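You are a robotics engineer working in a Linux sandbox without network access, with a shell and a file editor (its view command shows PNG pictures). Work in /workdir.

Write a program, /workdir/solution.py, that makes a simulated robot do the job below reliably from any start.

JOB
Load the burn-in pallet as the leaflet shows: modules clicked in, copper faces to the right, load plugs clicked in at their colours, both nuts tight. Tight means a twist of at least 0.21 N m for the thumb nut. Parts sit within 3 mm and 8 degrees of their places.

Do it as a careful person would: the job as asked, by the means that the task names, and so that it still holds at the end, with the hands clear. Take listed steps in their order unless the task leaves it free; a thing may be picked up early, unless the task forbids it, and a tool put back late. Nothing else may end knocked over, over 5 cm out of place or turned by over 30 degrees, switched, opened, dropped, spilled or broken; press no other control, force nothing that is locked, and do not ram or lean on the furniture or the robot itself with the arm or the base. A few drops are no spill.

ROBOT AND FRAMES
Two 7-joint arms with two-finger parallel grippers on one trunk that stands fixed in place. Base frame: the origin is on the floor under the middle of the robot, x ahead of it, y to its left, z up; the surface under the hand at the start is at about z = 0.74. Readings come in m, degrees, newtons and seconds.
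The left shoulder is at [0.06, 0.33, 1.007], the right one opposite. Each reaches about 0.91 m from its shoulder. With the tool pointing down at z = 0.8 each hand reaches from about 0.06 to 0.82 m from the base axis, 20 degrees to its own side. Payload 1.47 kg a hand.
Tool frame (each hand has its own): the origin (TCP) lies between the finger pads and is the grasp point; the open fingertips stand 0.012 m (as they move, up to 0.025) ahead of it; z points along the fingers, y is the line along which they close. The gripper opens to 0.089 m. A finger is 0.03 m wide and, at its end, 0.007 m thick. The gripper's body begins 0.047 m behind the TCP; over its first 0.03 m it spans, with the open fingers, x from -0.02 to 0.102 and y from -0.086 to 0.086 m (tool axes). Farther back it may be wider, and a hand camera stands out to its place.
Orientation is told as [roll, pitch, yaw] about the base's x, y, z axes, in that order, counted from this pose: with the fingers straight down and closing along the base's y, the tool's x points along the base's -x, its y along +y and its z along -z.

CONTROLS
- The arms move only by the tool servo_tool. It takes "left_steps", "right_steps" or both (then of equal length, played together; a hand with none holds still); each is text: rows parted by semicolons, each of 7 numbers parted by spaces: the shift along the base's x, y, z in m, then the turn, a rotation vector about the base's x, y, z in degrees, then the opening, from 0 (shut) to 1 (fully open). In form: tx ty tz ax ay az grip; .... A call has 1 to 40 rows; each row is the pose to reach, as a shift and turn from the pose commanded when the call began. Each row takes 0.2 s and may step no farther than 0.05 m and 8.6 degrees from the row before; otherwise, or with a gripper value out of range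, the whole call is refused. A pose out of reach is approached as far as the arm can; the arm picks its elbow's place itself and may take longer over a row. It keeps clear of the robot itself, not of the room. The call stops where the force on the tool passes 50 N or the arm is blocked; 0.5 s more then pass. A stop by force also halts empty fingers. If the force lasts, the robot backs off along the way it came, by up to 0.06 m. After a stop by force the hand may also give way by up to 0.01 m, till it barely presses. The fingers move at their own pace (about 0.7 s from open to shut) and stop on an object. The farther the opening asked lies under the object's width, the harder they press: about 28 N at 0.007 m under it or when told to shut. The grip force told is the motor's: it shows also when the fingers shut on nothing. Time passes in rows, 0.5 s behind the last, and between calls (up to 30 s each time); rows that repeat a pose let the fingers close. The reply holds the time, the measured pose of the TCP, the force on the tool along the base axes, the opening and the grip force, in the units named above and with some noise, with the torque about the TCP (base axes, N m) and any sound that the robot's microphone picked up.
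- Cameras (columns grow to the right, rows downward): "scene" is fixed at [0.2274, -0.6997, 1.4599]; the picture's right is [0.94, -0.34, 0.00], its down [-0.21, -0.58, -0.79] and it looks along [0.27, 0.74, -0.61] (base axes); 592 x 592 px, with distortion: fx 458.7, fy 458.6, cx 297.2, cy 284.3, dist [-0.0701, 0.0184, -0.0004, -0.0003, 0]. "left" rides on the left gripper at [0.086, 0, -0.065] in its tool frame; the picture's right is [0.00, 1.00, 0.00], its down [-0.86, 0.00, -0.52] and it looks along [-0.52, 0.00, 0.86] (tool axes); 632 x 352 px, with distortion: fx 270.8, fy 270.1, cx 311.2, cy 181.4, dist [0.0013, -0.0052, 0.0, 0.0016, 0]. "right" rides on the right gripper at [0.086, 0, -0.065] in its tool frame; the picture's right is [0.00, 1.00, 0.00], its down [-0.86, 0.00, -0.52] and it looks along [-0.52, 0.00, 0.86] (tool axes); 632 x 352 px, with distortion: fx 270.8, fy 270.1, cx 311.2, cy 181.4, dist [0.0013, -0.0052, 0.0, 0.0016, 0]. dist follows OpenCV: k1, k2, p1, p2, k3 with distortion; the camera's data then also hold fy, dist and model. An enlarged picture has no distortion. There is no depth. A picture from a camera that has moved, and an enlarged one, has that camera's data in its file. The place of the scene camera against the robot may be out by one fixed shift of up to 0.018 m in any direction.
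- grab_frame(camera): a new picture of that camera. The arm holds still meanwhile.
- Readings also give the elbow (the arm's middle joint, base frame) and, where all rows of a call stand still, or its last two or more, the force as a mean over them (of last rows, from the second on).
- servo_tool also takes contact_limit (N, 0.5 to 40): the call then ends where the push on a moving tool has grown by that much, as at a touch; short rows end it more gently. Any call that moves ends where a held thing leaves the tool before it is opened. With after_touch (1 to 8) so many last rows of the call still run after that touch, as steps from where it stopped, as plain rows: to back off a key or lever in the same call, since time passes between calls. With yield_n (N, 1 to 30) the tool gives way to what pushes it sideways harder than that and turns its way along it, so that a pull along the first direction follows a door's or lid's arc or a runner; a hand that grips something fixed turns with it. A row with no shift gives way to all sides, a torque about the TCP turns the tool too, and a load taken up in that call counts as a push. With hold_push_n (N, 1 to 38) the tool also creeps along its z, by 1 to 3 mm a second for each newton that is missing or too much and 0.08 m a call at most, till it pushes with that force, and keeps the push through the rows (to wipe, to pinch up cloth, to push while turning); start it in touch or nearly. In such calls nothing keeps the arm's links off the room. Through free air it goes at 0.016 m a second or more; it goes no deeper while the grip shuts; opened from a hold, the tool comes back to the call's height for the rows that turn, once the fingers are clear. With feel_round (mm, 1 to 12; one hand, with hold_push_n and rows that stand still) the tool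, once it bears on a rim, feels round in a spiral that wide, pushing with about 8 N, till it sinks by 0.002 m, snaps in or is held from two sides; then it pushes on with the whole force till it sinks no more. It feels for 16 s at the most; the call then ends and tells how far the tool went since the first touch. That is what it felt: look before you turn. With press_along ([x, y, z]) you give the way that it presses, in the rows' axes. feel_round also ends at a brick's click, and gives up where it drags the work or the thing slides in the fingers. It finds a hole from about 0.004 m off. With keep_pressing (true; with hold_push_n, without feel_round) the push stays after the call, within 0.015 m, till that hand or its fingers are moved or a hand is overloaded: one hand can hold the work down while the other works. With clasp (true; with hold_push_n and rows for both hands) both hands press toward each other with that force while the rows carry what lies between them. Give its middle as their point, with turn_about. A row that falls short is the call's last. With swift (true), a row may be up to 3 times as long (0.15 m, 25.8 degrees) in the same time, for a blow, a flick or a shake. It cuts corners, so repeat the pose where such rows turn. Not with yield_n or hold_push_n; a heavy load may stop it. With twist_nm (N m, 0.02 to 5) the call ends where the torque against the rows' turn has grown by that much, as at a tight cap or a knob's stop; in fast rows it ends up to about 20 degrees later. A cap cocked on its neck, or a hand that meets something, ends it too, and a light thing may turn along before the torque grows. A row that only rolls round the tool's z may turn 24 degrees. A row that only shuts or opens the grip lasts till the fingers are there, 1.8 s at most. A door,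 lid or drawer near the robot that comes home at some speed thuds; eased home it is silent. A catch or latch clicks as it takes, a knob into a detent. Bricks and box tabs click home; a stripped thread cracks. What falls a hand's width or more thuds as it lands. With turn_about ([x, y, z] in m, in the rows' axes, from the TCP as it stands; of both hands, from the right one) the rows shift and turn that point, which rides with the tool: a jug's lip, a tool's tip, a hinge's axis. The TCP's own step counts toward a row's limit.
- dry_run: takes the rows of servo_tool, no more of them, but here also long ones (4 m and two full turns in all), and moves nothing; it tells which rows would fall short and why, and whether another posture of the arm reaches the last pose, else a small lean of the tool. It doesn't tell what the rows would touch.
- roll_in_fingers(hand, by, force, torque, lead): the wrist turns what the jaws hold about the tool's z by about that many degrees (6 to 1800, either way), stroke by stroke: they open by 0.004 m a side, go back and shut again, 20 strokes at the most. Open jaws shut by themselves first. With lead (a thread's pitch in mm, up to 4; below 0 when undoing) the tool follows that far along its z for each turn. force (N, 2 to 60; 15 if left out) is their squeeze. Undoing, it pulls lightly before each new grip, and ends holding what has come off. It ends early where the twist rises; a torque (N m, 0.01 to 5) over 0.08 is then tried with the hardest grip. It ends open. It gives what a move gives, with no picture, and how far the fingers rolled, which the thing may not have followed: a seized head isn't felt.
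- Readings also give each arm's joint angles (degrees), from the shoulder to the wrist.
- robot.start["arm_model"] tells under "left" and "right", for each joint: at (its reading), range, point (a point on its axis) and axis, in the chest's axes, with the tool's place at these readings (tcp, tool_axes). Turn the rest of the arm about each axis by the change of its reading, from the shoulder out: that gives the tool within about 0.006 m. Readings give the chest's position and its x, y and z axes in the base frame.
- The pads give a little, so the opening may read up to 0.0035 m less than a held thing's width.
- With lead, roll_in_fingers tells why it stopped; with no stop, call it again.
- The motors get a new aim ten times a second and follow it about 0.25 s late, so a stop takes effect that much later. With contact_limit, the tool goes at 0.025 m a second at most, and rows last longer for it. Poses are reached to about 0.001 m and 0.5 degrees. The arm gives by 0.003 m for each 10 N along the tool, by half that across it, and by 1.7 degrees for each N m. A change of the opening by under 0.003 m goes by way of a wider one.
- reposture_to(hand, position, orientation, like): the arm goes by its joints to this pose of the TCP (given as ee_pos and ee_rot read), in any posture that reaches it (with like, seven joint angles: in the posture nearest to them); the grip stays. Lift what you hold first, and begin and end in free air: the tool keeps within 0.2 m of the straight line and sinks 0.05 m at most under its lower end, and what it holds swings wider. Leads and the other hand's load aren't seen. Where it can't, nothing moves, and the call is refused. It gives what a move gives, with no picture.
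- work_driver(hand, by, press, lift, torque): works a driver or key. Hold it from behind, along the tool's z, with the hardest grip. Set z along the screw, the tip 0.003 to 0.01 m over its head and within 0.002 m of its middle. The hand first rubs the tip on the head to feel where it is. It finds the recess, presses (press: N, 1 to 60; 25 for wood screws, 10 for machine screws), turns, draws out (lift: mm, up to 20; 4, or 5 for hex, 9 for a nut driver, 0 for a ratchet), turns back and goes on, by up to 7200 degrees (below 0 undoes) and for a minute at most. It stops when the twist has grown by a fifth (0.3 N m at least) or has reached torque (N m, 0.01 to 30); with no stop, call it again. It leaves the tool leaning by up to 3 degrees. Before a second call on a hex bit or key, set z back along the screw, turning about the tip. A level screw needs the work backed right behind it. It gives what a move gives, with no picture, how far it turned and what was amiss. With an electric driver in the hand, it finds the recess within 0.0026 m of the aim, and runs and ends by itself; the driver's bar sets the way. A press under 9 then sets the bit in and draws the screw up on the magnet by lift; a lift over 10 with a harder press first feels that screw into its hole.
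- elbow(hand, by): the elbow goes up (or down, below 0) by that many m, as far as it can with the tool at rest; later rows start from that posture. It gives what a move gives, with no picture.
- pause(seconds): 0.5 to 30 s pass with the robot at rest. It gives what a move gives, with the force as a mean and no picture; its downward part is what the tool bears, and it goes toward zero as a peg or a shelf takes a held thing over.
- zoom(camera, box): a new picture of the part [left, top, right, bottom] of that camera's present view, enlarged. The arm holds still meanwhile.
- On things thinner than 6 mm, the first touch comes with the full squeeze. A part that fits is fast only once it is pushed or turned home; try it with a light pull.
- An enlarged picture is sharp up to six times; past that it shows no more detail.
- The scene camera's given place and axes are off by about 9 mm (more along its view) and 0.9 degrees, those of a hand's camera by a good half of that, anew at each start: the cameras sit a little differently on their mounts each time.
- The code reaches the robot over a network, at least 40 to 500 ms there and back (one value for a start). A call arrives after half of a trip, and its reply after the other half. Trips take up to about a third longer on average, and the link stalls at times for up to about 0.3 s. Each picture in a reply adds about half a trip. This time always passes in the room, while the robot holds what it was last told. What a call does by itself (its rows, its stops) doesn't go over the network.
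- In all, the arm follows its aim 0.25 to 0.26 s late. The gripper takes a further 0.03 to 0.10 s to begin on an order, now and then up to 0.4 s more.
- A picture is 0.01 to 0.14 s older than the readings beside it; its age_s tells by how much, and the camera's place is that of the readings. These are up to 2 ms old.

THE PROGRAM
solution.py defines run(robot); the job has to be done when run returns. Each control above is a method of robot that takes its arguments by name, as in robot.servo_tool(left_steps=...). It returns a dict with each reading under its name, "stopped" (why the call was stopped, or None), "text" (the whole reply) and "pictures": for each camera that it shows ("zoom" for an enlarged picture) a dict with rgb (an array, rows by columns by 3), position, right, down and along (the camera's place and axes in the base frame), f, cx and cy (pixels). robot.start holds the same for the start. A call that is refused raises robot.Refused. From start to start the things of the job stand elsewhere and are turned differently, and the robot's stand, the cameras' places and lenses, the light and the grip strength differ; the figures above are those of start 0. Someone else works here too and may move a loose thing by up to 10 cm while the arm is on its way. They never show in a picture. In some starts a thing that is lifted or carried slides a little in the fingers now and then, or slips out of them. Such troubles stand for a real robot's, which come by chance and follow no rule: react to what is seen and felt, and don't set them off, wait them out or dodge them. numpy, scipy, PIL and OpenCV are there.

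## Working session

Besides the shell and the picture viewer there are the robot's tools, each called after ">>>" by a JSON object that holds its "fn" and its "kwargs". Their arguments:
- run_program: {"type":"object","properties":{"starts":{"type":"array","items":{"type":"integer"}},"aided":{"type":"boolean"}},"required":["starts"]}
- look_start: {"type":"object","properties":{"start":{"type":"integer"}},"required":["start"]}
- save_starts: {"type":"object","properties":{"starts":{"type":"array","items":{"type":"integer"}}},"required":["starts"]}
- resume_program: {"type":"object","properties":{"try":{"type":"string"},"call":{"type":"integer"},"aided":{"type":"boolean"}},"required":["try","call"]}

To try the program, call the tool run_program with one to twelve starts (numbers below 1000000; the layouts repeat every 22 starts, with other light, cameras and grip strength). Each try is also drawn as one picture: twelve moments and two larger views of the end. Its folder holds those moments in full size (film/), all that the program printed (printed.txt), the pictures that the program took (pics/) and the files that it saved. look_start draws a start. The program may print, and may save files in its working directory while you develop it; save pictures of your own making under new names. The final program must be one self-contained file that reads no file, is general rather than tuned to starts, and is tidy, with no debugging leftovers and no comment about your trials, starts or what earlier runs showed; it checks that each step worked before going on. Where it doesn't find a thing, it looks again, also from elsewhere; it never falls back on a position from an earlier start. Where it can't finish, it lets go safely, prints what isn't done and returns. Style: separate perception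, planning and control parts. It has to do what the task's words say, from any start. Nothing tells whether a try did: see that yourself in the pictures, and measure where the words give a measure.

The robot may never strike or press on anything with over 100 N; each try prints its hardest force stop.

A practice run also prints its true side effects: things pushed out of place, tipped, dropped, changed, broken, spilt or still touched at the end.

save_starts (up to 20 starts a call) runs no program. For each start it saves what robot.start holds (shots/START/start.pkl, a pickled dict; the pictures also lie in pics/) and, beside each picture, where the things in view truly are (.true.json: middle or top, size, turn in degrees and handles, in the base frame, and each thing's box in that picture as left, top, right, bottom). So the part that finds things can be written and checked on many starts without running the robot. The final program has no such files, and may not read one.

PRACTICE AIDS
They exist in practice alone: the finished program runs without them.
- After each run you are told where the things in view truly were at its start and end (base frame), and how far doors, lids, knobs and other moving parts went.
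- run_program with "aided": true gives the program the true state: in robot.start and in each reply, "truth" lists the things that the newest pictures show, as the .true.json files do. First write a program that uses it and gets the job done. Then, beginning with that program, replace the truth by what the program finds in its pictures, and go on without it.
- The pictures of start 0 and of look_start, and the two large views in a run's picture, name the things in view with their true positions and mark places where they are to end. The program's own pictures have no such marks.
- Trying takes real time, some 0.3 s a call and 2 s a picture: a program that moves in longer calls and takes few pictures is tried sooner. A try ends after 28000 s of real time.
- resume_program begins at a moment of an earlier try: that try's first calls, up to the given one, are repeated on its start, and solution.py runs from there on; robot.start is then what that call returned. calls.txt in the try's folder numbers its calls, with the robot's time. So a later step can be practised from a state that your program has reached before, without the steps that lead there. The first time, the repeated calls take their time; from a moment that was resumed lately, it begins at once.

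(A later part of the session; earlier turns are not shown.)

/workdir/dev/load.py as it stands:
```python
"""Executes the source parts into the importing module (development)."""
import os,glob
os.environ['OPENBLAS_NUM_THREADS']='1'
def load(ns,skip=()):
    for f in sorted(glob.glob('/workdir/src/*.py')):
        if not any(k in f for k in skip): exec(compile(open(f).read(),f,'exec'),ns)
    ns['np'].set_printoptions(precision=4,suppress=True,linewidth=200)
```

```bash
cd /workdir; ls -la . src dev data runs | head -150; wc -l src/* dev/*.py
```

```text
.:
total 40
drwxr-xr-x  9 agent agent 4096 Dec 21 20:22 .
drwxr-xr-x 22 root  root  4096 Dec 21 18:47 ..
drwxr-xr-x  2 agent agent 4096 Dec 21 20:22 data
drwxr-xr-x  3 agent agent 4096 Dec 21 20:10 dev
drwxr-xr-x  2 agent agent 4096 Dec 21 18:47 pics
drwxr-xr-x 32 agent agent 4096 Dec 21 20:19 runs
drwxr-xr-x 22 agent agent 4096 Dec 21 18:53 shots
-rw-r--r--  1 agent agent 1948 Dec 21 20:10 solution.py
drwxr-xr-x  2 agent agent 4096 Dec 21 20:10 src
drwxr-xr-x  3 agent agent 4096 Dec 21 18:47 start0

data:
total 260648
drwxr-xr-x 2 agent agent     4096 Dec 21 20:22 .
drwxr-xr-x 9 agent agent     4096 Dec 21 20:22 ..
-rw-r--r-- 1 agent agent 13338331 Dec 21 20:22 shots0.pkl
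-rw-r--r-- 1 agent agent 13338331 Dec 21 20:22 shots1.pkl
-rw-r--r-- 1 agent agent 13338331 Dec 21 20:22 shots10.pkl
-rw-r--r-- 1 agent agent 13338331 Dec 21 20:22 shots11.pkl
-rw-r--r-- 1 agent agent 13338331 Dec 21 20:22 shots12.pkl
-rw-r--r-- 1 agent agent 13338331 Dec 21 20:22 shots13.pkl
-rw-r--r-- 1 agent agent 13338331 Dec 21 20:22 shots14.pkl
-rw-r--r-- 1 agent agent 13338331 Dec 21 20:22 shots15.pkl
-rw-r--r-- 1 agent agent 13338331 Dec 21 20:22 shots16.pkl
-rw-r--r-- 1 agent agent 13338331 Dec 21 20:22 shots17.pkl
-rw-r--r-- 1 agent agent 13338331 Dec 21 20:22 shots18.pkl
-rw-r--r-- 1 agent agent 13338331 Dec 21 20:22 shots19.pkl
-rw-r--r-- 1 agent agent 13338331 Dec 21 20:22 shots2.pkl
-rw-r--r-- 1 agent agent 13338331 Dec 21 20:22 shots3.pkl
-rw-r--r-- 1 agent agent 13338331 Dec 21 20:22 shots4.pkl
-rw-r--r-- 1 agent agent 13338331 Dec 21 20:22 shots5.pkl
-rw-r--r-- 1 agent agent 13338331 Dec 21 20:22 shots6.pkl
-rw-r--r-- 1 agent agent 13338331 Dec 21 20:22 shots7.pkl
-rw-r--r-- 1 agent agent 13338331 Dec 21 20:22 shots8.pkl
-rw-r--r-- 1 agent agent 13338331 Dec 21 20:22 shots9.pkl
-rw-r--r-- 1 agent agent     2060 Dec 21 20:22 truth0.pkl
-rw-r--r-- 1 agent agent     2060 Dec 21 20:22 truth1.pkl
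-rw-r--r-- 1 agent agent     2060 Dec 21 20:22 truth10.pkl
-rw-r--r-- 1 agent agent     2060 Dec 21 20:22 truth11.pkl
-rw-r--r-- 1 agent agent     2060 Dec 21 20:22 truth12.pkl
-rw-r--r-- 1 agent agent     2060 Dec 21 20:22 truth13.pkl
-rw-r--r-- 1 agent agent     2060 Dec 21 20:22 truth14.pkl
-rw-r--r-- 1 agent agent     2060 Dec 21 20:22 truth15.pkl
-rw-r--r-- 1 agent agent     2060 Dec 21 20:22 truth16.pkl
-rw-r--r-- 1 agent agent     2060 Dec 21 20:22 truth17.pkl
-rw-r--r-- 1 agent agent     2060 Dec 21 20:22 truth18.pkl
-rw-r--r-- 1 agent agent     2060 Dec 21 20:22 truth19.pkl
-rw-r--r-- 1 agent agent     2060 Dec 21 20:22 truth2.pkl
-rw-r--r-- 1 agent agent     2060 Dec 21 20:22 truth3.pkl
-rw-r--r-- 1 agent agent     2060 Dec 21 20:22 truth4.pkl
-rw-r--r-- 1 agent agent     2060 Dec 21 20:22 truth5.pkl
-rw-r--r-- 1 agent agent     2060 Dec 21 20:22 truth6.pkl
-rw-r--r-- 1 agent agent     2060 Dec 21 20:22 truth7.pkl
-rw-r--r-- 1 agent agent     2060 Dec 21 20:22 truth8.pkl
-rw-r--r-- 1 agent agent     2060 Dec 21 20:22 truth9.pkl

dev:
total 76
drwxr-xr-x 3 agent agent 4096 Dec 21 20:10 .
drwxr-xr-x 9 agent agent 4096 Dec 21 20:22 ..
drwxr-xr-x 2 agent agent 4096 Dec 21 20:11 __pycache__
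-rw-r--r-- 1 agent agent 4708 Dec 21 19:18 ba.py
-rw-r--r-- 1 agent agent 1765 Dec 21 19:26 cal22.py
-rw-r--r-- 1 agent agent  957 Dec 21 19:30 fit_leaf.py
-rw-r--r-- 1 agent agent 2952 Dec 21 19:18 fit_pallet.py
-rw-r--r-- 1 agent agent 3886 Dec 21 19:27 fit_parts.py
-rw-r--r-- 1 agent agent 1251 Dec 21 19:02 kintest.py
-rw-r--r-- 1 agent agent  357 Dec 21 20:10 load.py
-rw-r--r-- 1 agent agent  309 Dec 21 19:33 m22.pkl
-rw-r--r-- 1 agent agent 1318 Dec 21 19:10 o1.py
-rw-r--r-- 1 agent agent  775 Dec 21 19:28 o2.py
-rw-r--r-- 1 agent agent 4621 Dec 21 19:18 shapes_dev.py
-rw-r--r-- 1 agent agent  781 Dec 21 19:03 sheet.py
-rw-r--r-- 1 agent agent 6406 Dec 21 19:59 xlib.py

runs:
total 128
drwxr-xr-x 32 agent agent 4096 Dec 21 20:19 .
drwxr-xr-x  9 agent agent 4096 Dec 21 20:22 ..
drwxr-xr-x  4 agent agent 4096 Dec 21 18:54 002_start0
drwxr-xr-x  4 agent agent 4096 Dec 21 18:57 003_start0
drwxr-xr-x  4 agent agent 4096 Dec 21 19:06 004_start0
drwxr-xr-x  4 agent agent 4096 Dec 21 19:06 004_start3
drwxr-xr-x  4 agent agent 4096 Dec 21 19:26 005_start22
drwxr-xr-x  4 agent agent 4096 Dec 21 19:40 006_start22
drwxr-xr-x  4 agent agent 4096 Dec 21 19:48 007_start22
drwxr-xr-x  4 agent agent 4096 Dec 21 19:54 008_start22
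drwxr-xr-x  4 agent agent 4096 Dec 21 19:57 009_start22
drwxr-xr-x  4 agent agent 4096 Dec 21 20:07 010_start22
drwxr-xr-x  4 agent agent 4096 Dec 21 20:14 011_start1
drwxr-xr-x  4 agent agent 4096 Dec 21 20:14 011_start2
drwxr-xr-x  4 agent agent 4096 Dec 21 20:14 011_start3
drwxr-xr-x  4 agent agent 4096 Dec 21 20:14 011_start4
drwxr-xr-x  4 agent agent 4096 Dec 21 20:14 011_start5
drwxr-xr-x  4 agent agent 4096 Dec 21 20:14 011_start6
drwxr-xr-x  4 agent agent 4096 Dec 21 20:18 012_start0
drwxr-xr-x  4 agent agent 4096 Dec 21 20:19 012_start10
drwxr-xr-x  4 agent agent 4096 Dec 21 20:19 012_start11
drwxr-xr-x  4 agent agent 4096 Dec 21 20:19 012_start12
drwxr-xr-x  4 agent agent 4096 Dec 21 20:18 012_start13
drwxr-xr-x  4 agent agent 4096 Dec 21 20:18 012_start14
drwxr-xr-x  4 agent agent 4096 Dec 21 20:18 012_start15
drwxr-xr-x  4 agent agent 4096 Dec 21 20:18 012_start16
drwxr-xr-x  4 agent agent 4096 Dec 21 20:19 012_start17
drwxr-xr-x  4 agent agent 4096 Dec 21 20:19 012_start7
drwxr-xr-x  4 agent agent 4096 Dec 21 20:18 012_start8
drwxr-xr-x  4 agent agent 4096 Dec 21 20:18 012_start9
drwxr-xr-x  4 agent agent 4096 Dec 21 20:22 013_start18
drwxr-xr-x  4 agent agent 4096 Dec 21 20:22 013_start19

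src:
total 44
drwxr-xr-x 2 agent agent 4096 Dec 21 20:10 .
drwxr-xr-x 9 agent agent 4096 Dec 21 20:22 ..
-rw-r--r-- 1 agent agent  676 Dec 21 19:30 00_header.py
-rw-r--r-- 1 agent agent 3412 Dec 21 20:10 10_geometry.py
-rw-r--r-- 1 agent agent 4576 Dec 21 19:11 20_shapes.py
-rw-r--r-- 1 agent agent  629 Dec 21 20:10 30_views.py
-rw-r--r-- 1 agent agent 5125 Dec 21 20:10 40_kinematics.py
-rw-r--r-- 1 agent agent 4529 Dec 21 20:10 50_arm.py
   17 src/00_header.py
   94 src/10_geometry.py
   83 src/20_shapes.py
   16 src/30_views.py
  101 src/40_kinematics.py
  116 src/50_arm.py
   68 dev/ba.py
   21 dev/cal22.py
   13 dev/fit_leaf.py
   42 dev/fit_pallet.py
   64 dev/fit_parts.py
   22 dev/kintest.py
    7 dev/load.py
   21 dev/o1.py
   14 dev/o2.py
   84 dev/shapes_dev.py
   13 dev/sheet.py
   98 dev/xlib.py
  894 total
```

```bash
cd /workdir; cat src/00_header.py src/10_geometry.py src/20_shapes.py src/30_views.py
```

```text
"""Load the burn-in pallet as its leaflet shows.

The hand cameras survey the bench and are calibrated on the pallet. Every part is then found by
its edges, carried with a grasp that is checked for reach and clearance, measured again in the
fingers, and put in its place: modules, heat sinks, load plugs, sleeves, locking bar, thumb nuts.

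The file has five parts: geometry, models, perception, planning, control.
"""
import itertools
from dataclasses import dataclass, field
from functools import cached_property, lru_cache

import cv2
import numpy as np
from scipy import ndimage
from scipy.optimize import linear_sum_assignment
from scipy.spatial.transform import Rotation
# =============================================================================
# Geometry
# =============================================================================

X_AXIS, Y_AXIS, Z_AXIS = np.eye(3)
MM = 1e-3


def unit(v):
    v = np.asarray(v, float)
    return v / np.maximum(np.linalg.norm(v, axis=-1, keepdims=True), 1e-12)


def turn(axis, degrees):
    """Rotation matrix about an axis."""
    return Rotation.from_rotvec(unit(axis) * np.radians(degrees)).as_matrix()


def rotation_vector(matrix):
    return Rotation.from_matrix(matrix).as_rotvec(degrees=True)


def wrap(degrees):
    return (degrees + 180.0) % 360.0 - 180.0


class Pose:
    """A rigid transform: rotation R, then shift p."""

    def __init__(self, p=(0.0, 0.0, 0.0), R=None):
        self.p = np.array(p, float)
        self.R = np.eye(3) if R is None else np.array(R, float)

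    def __mul__(self, other):
        return Pose(self.R @ other.p + self.p, self.R @ other.R)

    def __call__(self, points):
        return np.asarray(points, float) @ self.R.T + self.p

    def inverse(self):
        return Pose(-self.R.T @ self.p, self.R.T)

    def shifted(self, shift):
        return Pose(self.p + shift, self.R)

    def raised(self, height):
        return self.shifted(height * Z_AXIS)

    def turned(self, rotation, about=None):
        """This pose after a rotation in the parent frame about a point (its own origin by default)."""
        about = self.p if about is None else about
        return Pose(about + rotation @ (self.p - about), rotation @ self.R)

    def nudged(self, twist):
        """This pose after a small shift and turn (radians) about its origin, in the parent frame."""
        return self.turned(Rotation.from_rotvec(twist[3:]).as_matrix()).shifted(twist[:3])

    def toward(self, other, share):
        """The pose that lies a share of the way to another."""
        twist = np.hstack([other.p - self.p, np.radians(rotation_vector(other.R @ self.R.T))])
        return self.nudged(share * twist)

    def gap(self, other):
        """Distance and angle in degrees to another pose."""
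        return np.linalg.norm(self.p - other.p), np.linalg.norm(rotation_vector(other.R @ self.R.T))

    @property
    def yaw(self):
        return np.degrees(np.arctan2(self.R[1, 0], self.R[0, 0]))


def flat_pose(x, y, z, yaw=0.0):
    return Pose((x, y, z), turn(Z_AXIS, yaw))


def evenly_spaced(path, shift, degrees):
    """Poses along a path, after its first, no farther apart than a shift and a turn; corners are kept."""
    poses = []
    for a, b in zip(path, path[1:]):
        distance, angle = a.gap(b)
        count = max(1, int(np.ceil(max(distance / shift, angle / degrees))))
        poses += [a.toward(b, (k + 1) / count) for k in range(count)]
    return poses


def hidden_by_boxes(points, eye, boxes):
    """Which points are hidden from the eye by axis-aligned boxes (an array of low and high corners)."""
    enter, leave = np.zeros((len(boxes), len(points))), np.ones((len(boxes), len(points)))
    for k in range(3 if len(boxes) else 0):
        ray = eye[k] - points[:, k]
        slope = 1.0 / np.where(np.abs(ray) < 1e-9, 1e-9, ray)
        a, b = (boxes[:, 0, k, None] - points[:, k]) * slope, (boxes[:, 1, k, None] - points[:, k]) * slope
        enter, leave = np.maximum(enter, np.minimum(a, b)), np.minimum(leave, np.maximum(a, b))
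    return (enter < leave).any(axis=0)
class Shape:
    """What a thing looks like: solid boxes, and points along the edges that a camera can see.

    Sizes are given in mm and kept in m. Each edge point has a tangent, a direction across the
    edge, the normals of the two faces that meet there, a rounding radius, and a contrast: +1 if
    it gets brighter across the edge, -1 if darker, 0 if that depends on the light.
    """

    def __init__(self, spacing=2.0):
        self.spacing = spacing
        self.rows = []
        self.solids = []

    def _add(self, points, tangents, across, face_a, face_b, contrast, radius):
        n = len(points)
        columns = [np.asarray(points) * MM] + [np.broadcast_to(v, (n, 3)) for v in (tangents, across, face_a, face_b)]
        self.rows.append(np.hstack(columns + [np.full((n, 1), contrast), np.full((n, 1), radius * MM)]))

    def line(self, a, b, across, face_a, face_b=None, contrast=0, radius=0.0):
        a, b = np.array(a, float), np.array(b, float)
        n = max(1, int(round(np.linalg.norm(b - a) / self.spacing)))
        points = a + np.outer((np.arange(n) + 0.5) / n, b - a)
        self._add(points, unit(b - a), across, face_a, face_a if face_b is None else face_b, contrast, radius)

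    def rectangle(self, centre, u, v, contrast=0):
        """A flat patch with half sides u and v, facing along u x v."""
        centre, u, v = (np.array(w, float) for w in (centre, u, v))
        face = unit(np.cross(u, v))
        for out, along in ((u, v), (-u, v), (v, u), (-v, u)):
            self.line(centre + out - along, centre + out + along, unit(out), face, contrast=contrast)

    def circle(self, centre, radius, face=Z_AXIS, contrast=0, rim=False):
        """A flat disc or hole, or with rim the edge of a cylinder's end."""
        n = max(12, int(2 * np.pi * radius / self.spacing))
        u = unit(np.cross(face, (0.3, 0.5, 0.8)))
        angles = 2 * np.pi * np.arange(n) / n
        out = np.outer(np.cos(angles), u) + np.outer(np.sin(angles), np.cross(face, u))
        self._add(np.array(centre) + radius * out, np.cross(face, out), out, face, out if rim else face, contrast, 0.0)

    def rod(self, a, b, radius, contrast=0):
        """The two outlines of a cylinder's side."""
        for side in (1, -1):
            self.line(a, b, np.zeros(3), np.zeros(3), contrast=contrast, radius=side * radius)

    def solid(self, low, high):
        self.solids.append((np.array(low) * MM + 0.15 * MM, np.array(high) * MM - 0.15 * MM))

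    def box(self, low, high, radius=0.0, contrast=0, bottom=True):
        """A solid box with its edges; rounded edges show only as outlines."""
        self.solid(np.array(low) + 0.6 * radius, np.array(high) - 0.6 * radius)
        ends = np.array([np.array(low) + radius, np.array(high) - radius], float)
        for k in range(3):
            i, j = (k + 1) % 3, (k + 2) % 3
            for side_i, side_j in itertools.product((0, 1), repeat=2):
                face_i, face_j = np.eye(3)[i] * (2 * side_i - 1), np.eye(3)[j] * (2 * side_j - 1)
                if not bottom and min(face_i[2], face_j[2]) < 0:
                    continue
                a, b = ends.copy()
                a[i] = b[i] = ends[side_i, i]
                a[j] = b[j] = ends[side_j, j]
                self.line(a, b, unit(face_i + face_j), face_i, face_j, contrast, radius)

    def finish(self):
        table = np.vstack(self.rows)
        self.points, self.tangents, self.across, self.face_a, self.face_b = np.split(table[:, :15], 5, axis=1)
        self.contrast, self.radius = table[:, 15], table[:, 16]
        self.solids = np.array(self.solids)
        return self

    def seen_from(self, eye):
        """The edge points that an eye (in the shape's frame) sees: points, tangents, across, contrast."""
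        sight = unit(eye - self.points)
        a, b = (sight * self.face_a).sum(axis=1), (sight * self.face_b).sum(axis=1)
        is_rod = ~self.face_a.any(axis=1)
        outline = unit(np.cross(self.tangents, sight))
        outline *= np.where(is_rod, np.sign(self.radius), np.sign((outline * self.across).sum(axis=1)))[:, None]
        rounded = self.radius != 0
        points = self.points + np.abs(self.radius)[:, None] * outline
        across = np.where(rounded[:, None], outline, self.across)
        keep = np.where(rounded, is_rod | (a * b < 0), np.maximum(a, b) > 0.15)
        keep &= np.abs((sight * self.tangents).sum(axis=1)) < 0.96
        keep[keep] = ~hidden_by_boxes(points[keep], eye, self.solids)
        return points[keep], self.tangents[keep], across[keep], self.contrast[keep]
NOMINAL_CAMERA = Pose((0.08625, 0.0, -0.0641), np.array([(0, -0.8558, -0.5173), (1, 0, 0), (0, -0.5173, 0.8558)]))


def camera_of(picture):
    u, _, v = np.linalg.svd(np.column_stack([picture[axis] for axis in ("right", "down", "along")]))
    return Pose(picture["position"], u @ v)


def tool_of(picture):
    return camera_of(picture) * NOMINAL_CAMERA.inverse()


def viewing_pose(target, distance, yaw, tilt):
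    """The tool pose from which the camera faces a point."""
    camera = Pose(R=tool_rotation(yaw, tilt)) * NOMINAL_CAMERA
    return Pose(target - distance * camera.R[:, 2] - camera.p, tool_rotation(yaw, tilt))
```

```bash
cd /workdir; cat src/40_kinematics.py src/50_arm.py; cat solution.py
```

```text
# =============================================================================
# Planning: what the arms can reach
# =============================================================================

TOOL_DOWN = np.diag([-1.0, 1.0, -1.0])
SHOULDER = {"left": np.array([0.06, 0.33, 1.007]), "right": np.array([0.06, -0.33, 1.007])}
JOINT_SIGN = {"left": np.array([-1, 1, -1, 1, -1, 1, -1]), "right": np.ones(7)}
UPPER_ARM = np.array([0.0525, 0.0, 0.293])
FOREARM = np.array([-0.0775, 0.0, 0.3425])
WRIST_TO_TCP = np.array([-0.076, 0.0, 0.2468])
LONGEST_REACH = 0.641
JOINT_LOW = np.array([-165, -100, -165, 30, -120, -80, -160])
JOINT_HIGH = np.array([165, 105, 165, 172, 120, 160, 160])
LAST_JOINT_TRIALS = np.arange(-160.0, 161.0, 8.0)


def tool_rotation(yaw, tilt=0.0):
    """Fingers down, turned by yaw, then leaned by tilt so that the camera side rises."""
    return turn(Z_AXIS, yaw) @ turn(Y_AXIS, tilt) @ TOOL_DOWN


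def _stacked_turn(axis, radians):
    i, j = ((1, 2), (2, 0), (0, 1))[axis]
    matrix = np.zeros(np.shape(radians) + (3, 3))
    matrix[..., axis, axis] = 1.0
    matrix[..., i, i] = matrix[..., j, j] = np.cos(radians)
    matrix[..., j, i] = np.sin(radians)
    matrix[..., i, j] = -np.sin(radians)
    return matrix


def best_postures(hand, poses):
    """For each tool pose the easiest posture and its strain, which is infinite where there is none."""
    R = np.array([pose.R for pose in poses]) @ np.diag([-1.0, -1.0, 1.0])
    p = np.array([pose.p for pose in poses]) - SHOULDER[hand]
    q7 = np.radians(LAST_JOINT_TRIALS)
    R6 = R[:, None] @ _stacked_turn(2, -q7)
    wrist = p[:, None] - R6 @ WRIST_TO_TCP
    reach = np.linalg.norm(wrist, axis=2)
    a, b = np.linalg.norm(UPPER_ARM), np.linalg.norm(FOREARM)
    straight = np.arctan2(UPPER_ARM[0], UPPER_ARM[2]) - np.arctan2(FOREARM[0], FOREARM[2])
    q4 = straight + np.arccos(np.clip((reach ** 2 - a * a - b * b) / (2 * a * b), -1, 1))
    in_forearm = _stacked_turn(1, -q4) @ UPPER_ARM + FOREARM
    in_wrist = np.einsum("nkij,nki->nkj", R6, wrist)
    sine = -in_wrist[..., 1] / in_forearm[..., 0]
    q5 = np.arcsin(np.clip(sine, -1, 1))
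    q6 = np.arctan2(in_forearm[..., 0] * np.cos(q5), in_forearm[..., 2])
    q6 -= np.arctan2(in_wrist[..., 0], in_wrist[..., 2])
    R3 = R6 @ _stacked_turn(1, -q6) @ _stacked_turn(2, -q5) @ _stacked_turn(1, -q4)
    q1, q3 = np.arctan2(R3[..., 1, 2], R3[..., 0, 2]), np.arctan2(R3[..., 2, 1], -R3[..., 2, 0])
    q2 = np.arccos(np.clip(R3[..., 2, 2], -1, 1))
    flip = np.abs(q3) > np.pi / 2
    q = np.stack([q1 + np.pi * flip, np.where(flip, -q2, q2), q3 + np.pi * flip, q4, q5, q6, q7 + 0 * q1], axis=2)
    q = wrap(np.degrees(q))
    elbow_height = (R3 @ UPPER_ARM)[..., 2]
    elbow_up = unit(R3 @ UPPER_ARM - wrist * (np.einsum("nki,nki->nk", R3 @ UPPER_ARM, wrist) / reach ** 2)[..., None])
    valid = (reach < LONGEST_REACH) & (np.abs(sine) < 0.98) & ((q > JOINT_LOW) & (q < JOINT_HIGH)).all(axis=2)
    valid &= (elbow_height > -0.06) & (wrist[..., 2] > -0.16)
    strain = (1 - elbow_up[..., 2]) + 0.5 * (q[..., 4] / 90) ** 2 + 0.3 * (q[..., 6] / 160) ** 4
    strain += (np.maximum(reach - 0.60, 0) / 0.04) ** 2 + (np.maximum(q[..., 3] - 150, 0) / 20) ** 2
    strain = np.where(valid, strain, np.inf)
    best, rows = strain.argmin(axis=1), np.arange(len(poses))
    return q[rows, best] * JOINT_SIGN[hand], strain[rows, best]


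def split_rotation(R):
    """A tool rotation as a lean from straight down (a rotation vector, radians) and a spin in degrees."""
    axis = np.cross(-Z_AXIS, R[:, 2])
    lean = unit(axis) * np.arctan2(np.linalg.norm(axis), -R[2, 2])
    return lean, Pose(R=Rotation.from_rotvec(-lean).as_matrix() @ R @ TOOL_DOWN).yaw


def bearing(hand, point):
    """The direction from a shoulder to a point, in degrees."""
    x, y, _ = point - SHOULDER[hand]
    return np.degrees(np.arctan2(y, x))


def wrist_bearing(hand, pose):
    return bearing(hand, pose.p - WRIST_TO_TCP[2] * pose.R[:, 2])


def wrist_spin(hand, pose, last_joint):
    """The tool's spin, unwrapped so that it agrees with an angle of the arm's last joint."""
    expected = wrist_bearing(hand, pose) + 180.0 - last_joint * JOINT_SIGN[hand][6]
    return expected + wrap(split_rotation(pose.R)[1] - expected)


def swing_path(hand, start, last_joint, goal):
    """Poses along a straight line, spun the way round that keeps the last joint inside its range."""
    goal_joints, strain = best_postures(hand, [goal])
    spin_from = wrist_spin(hand, start, last_joint)
    spin_to = wrist_spin(hand, goal, goal_joints[0, 6] if np.isfinite(strain[0]) else 0.0)
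    lean_from, lean_to = split_rotation(start.R)[0], split_rotation(goal.R)[0]
    swing = abs(spin_to - spin_from) + np.degrees(np.linalg.norm(lean_to - lean_from))
    steps = int(np.ceil(max(swing / 8.0, start.gap(goal)[0] / 0.046, 1)))
    path = []
    for s in np.linspace(0, 1, steps + 1)[1:]:
        lean = Rotation.from_rotvec(lean_from + s * (lean_to - lean_from)).as_matrix()
        path.append(Pose(start.p + s * (goal.p - start.p), lean @ tool_rotation(spin_from + s * (spin_to - spin_from))))
    return path
# =============================================================================
# Control: one arm
# =============================================================================

FULL_OPENING = 0.089
ROW_SHIFT, ROW_TURN, CALL_ROWS, CALL_TURN = 0.047, 8.2, 40, 160.0
WHOLE_PICTURE = (0, 0, 632, 352)


class Arm:
    """Moves one hand through absolute poses and keeps its latest readings."""

    def __init__(self, robot, hand):
        self.robot, self.hand = robot, hand
        self.reply = robot.start
        self.offsets = [np.zeros(3)]
        self.aim, self.steady_moves = self.reading, 0
        self.opening = FULL_OPENING

    def _read(self, name):
        return self.reply[f"{self.hand}_{name}"]

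    @property
    def reading(self):
        return Pose(self._read("ee_pos"), Rotation.from_euler("xyz", self._read("ee_rot"), degrees=True).as_matrix() @ TOOL_DOWN)

    @property
    def offset(self):
        """What to add to the arm's readings so that they agree with its camera's places."""
        return np.median(self.offsets[-15:], axis=0)

    @property
    def pose(self):
        return self.reading.shifted(self.offset)

    @property
    def target(self):
        """The pose that the arm was last told to hold."""
        return self.aim.shifted(self.offset)

    @property
    def joints(self):
        return np.array(self._read("joint angles"))

    @property
    def width(self):
        return self._read("gripper_width")

    @property
    def force(self):
        return np.array(self.reply.get(f"{self.hand}_mean force") or self._read("force"))

    @property
    def torque(self):
        return np.array(self._read("ft_torque"))

    @property
    def heard_click(self):
        return any(word in str(self.reply.get("heard", "")) for word in ("snap", "click"))

    def _take(self, reply, aim=None):
        """Note a reply. Where the commanded pose is not known, the readings are averaged to find it."""
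        self.reply = reply
        distance, angle = aim.gap(self.reading) if aim else (np.inf, np.inf)
        if reply["stopped"] or distance > 0.004 or angle > 1.5:
            self.aim, self.steady_moves = self.reading, 0
            return False
        self.steady_moves = min(self.steady_moves + 1, 6)
        self.aim = aim.toward(self.reading, 1.0 / (self.steady_moves + 1))
        return True

    def _servo(self, poses, **options):
        grip = np.clip(self.opening / FULL_OPENING, 0.0, 1.0)
        rows = [(*(pose.p - self.aim.p), *rotation_vector(pose.R @ self.aim.R.T), grip) for pose in poses]
        text = "; ".join(" ".join(f"{value:.5f}" for value in row) for row in rows)
        return self.robot.servo_tool(**{f"{self.hand}_steps": text}, **options)

    def follow(self, path, step=ROW_SHIFT, **options):
        """Move through the poses of a path; True if the hand arrived."""
        path = [self.aim] + [pose.shifted(-self.offset) for pose in path]
        rows = evenly_spaced(path, step, ROW_TURN)
        while rows:
            call = list(itertools.takewhile(lambda pose: self.aim.gap(pose)[1] < CALL_TURN, rows[:CALL_ROWS]))
            rows = rows[len(call):]
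            if not self._take(self._servo(call, **options), call[-1]):
                return False
        return True

    def move(self, pose, **options):
        return self.follow([pose], **options)

    def touch(self, pose, force, step=0.005):
        """Move slowly toward a pose; True if something was met on the way."""
        return not self.move(pose, step=step, contact_limit=force)

    def jump(self, pose):
        """Go to a pose by the joints, into the easiest posture."""
        joints, strain = best_postures(self.hand, [pose])
        like = {"like": joints[0].tolist()} if np.isfinite(strain[0]) else {}
        aim = pose.shifted(-self.offset)
        angles = Rotation.from_matrix(aim.R @ TOOL_DOWN).as_euler("xyz", degrees=True)
        self.steady_moves = 6
        reply = self.robot.reposture_to(hand=self.hand, position=aim.p.tolist(), orientation=angles.tolist(), **like)
        return self._take(reply, aim)

    def set_fingers(self, opening):
        self.opening = opening
        self.reply = self._servo([self.aim] * 2)

    def rest(self, seconds=0.5):
        self.reply = self.robot.pause(seconds=seconds)

    def picture(self, box=WHOLE_PICTURE):
        picture = self.robot.zoom(camera=self.hand, box=[int(round(v)) for v in box])["pictures"]["zoom"]
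        self.offsets.append(tool_of(picture).p - self.reading.p)
        return picture
import sys,time,pickle; sys.path.insert(0,'/workdir/dev')
from load import load
load(globals())
def run(robot):
    t0=time.time(); log=open('log.txt','w'); shots=[]; truth={}
    arms={h:Arm(robot,h) for h in ('left','right')}
    def park(h): return Pose((.30,.55 if h=='left' else -.55,1.06),tool_rotation(180+(35 if h=='left' else -35),0))
    def go(a,pose):
        ok=a.follow(swing_path(a.hand,a.target,a.joints[6],pose)); q,s=best_postures(a.hand,[pose])
        print(a.hand,ok,pose.p,a.joints,q[0].round(0),s.round(2),file=log,flush=True)
    def shot(a,name):
        a.rest()
        r=robot.zoom(camera=a.hand,box=list(WHOLE_PICTURE)); p=dict(r['pictures']['zoom']); p.update(cam=a.hand,name=name,reading={k:v for k,v in a.reply.items() if k not in('pictures','text','truth','arm_model')})
        for t in r.get('truth') or []: truth[(t['name'],tuple(t['centre']))]=t
        shots.append(p)
    def survey(h):
        ys=(.47,.17) if h=='left' else (-.42,-.12)
        for x,y in ((.44,ys[0]),(.59,ys[0]),(.74,ys[0]),(.74,ys[1]),(.59,ys[1]),(.44,ys[1])):
            t={.44:20,.59:31,.74:31}[x]; R=tool_rotation(180,t)
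            go(arms[h],Pose(np.array([x+(.03 if t==20 else 0),y,1.08])-R@NOMINAL_CAMERA.p,R)); shot(arms[h],'survey')
    def cal(h):
        P=np.array([t for k,t in truth.items() if k[0]=='burn-in pallet'][0]['centre']); P[2]=.755
        b=bearing(h,P)
        for dy,t,d in ((0,31,.26),(80,5,.27),(0,-10,.25),(-80,5,.27)):
            for k in range(12):
                pose=viewing_pose(P-k*.012*unit((P-SHOULDER[h])*[1,1,0]),d,b+180+dy,t)
                if best_postures(h,[pose])[1][0]<1.5: break
            go(arms[h],pose); shot(arms[h],'cal')
    for h in arms: arms[h].jump(park(h))
    for h in arms:
        survey(h); cal(h); go(arms[h],park(h))
    pickle.dump(shots,open('shots.pkl','wb')); pickle.dump(list(truth.values()),open('truth.pkl','wb'))
    print(t0,time.time(),file=log,flush=True)
```

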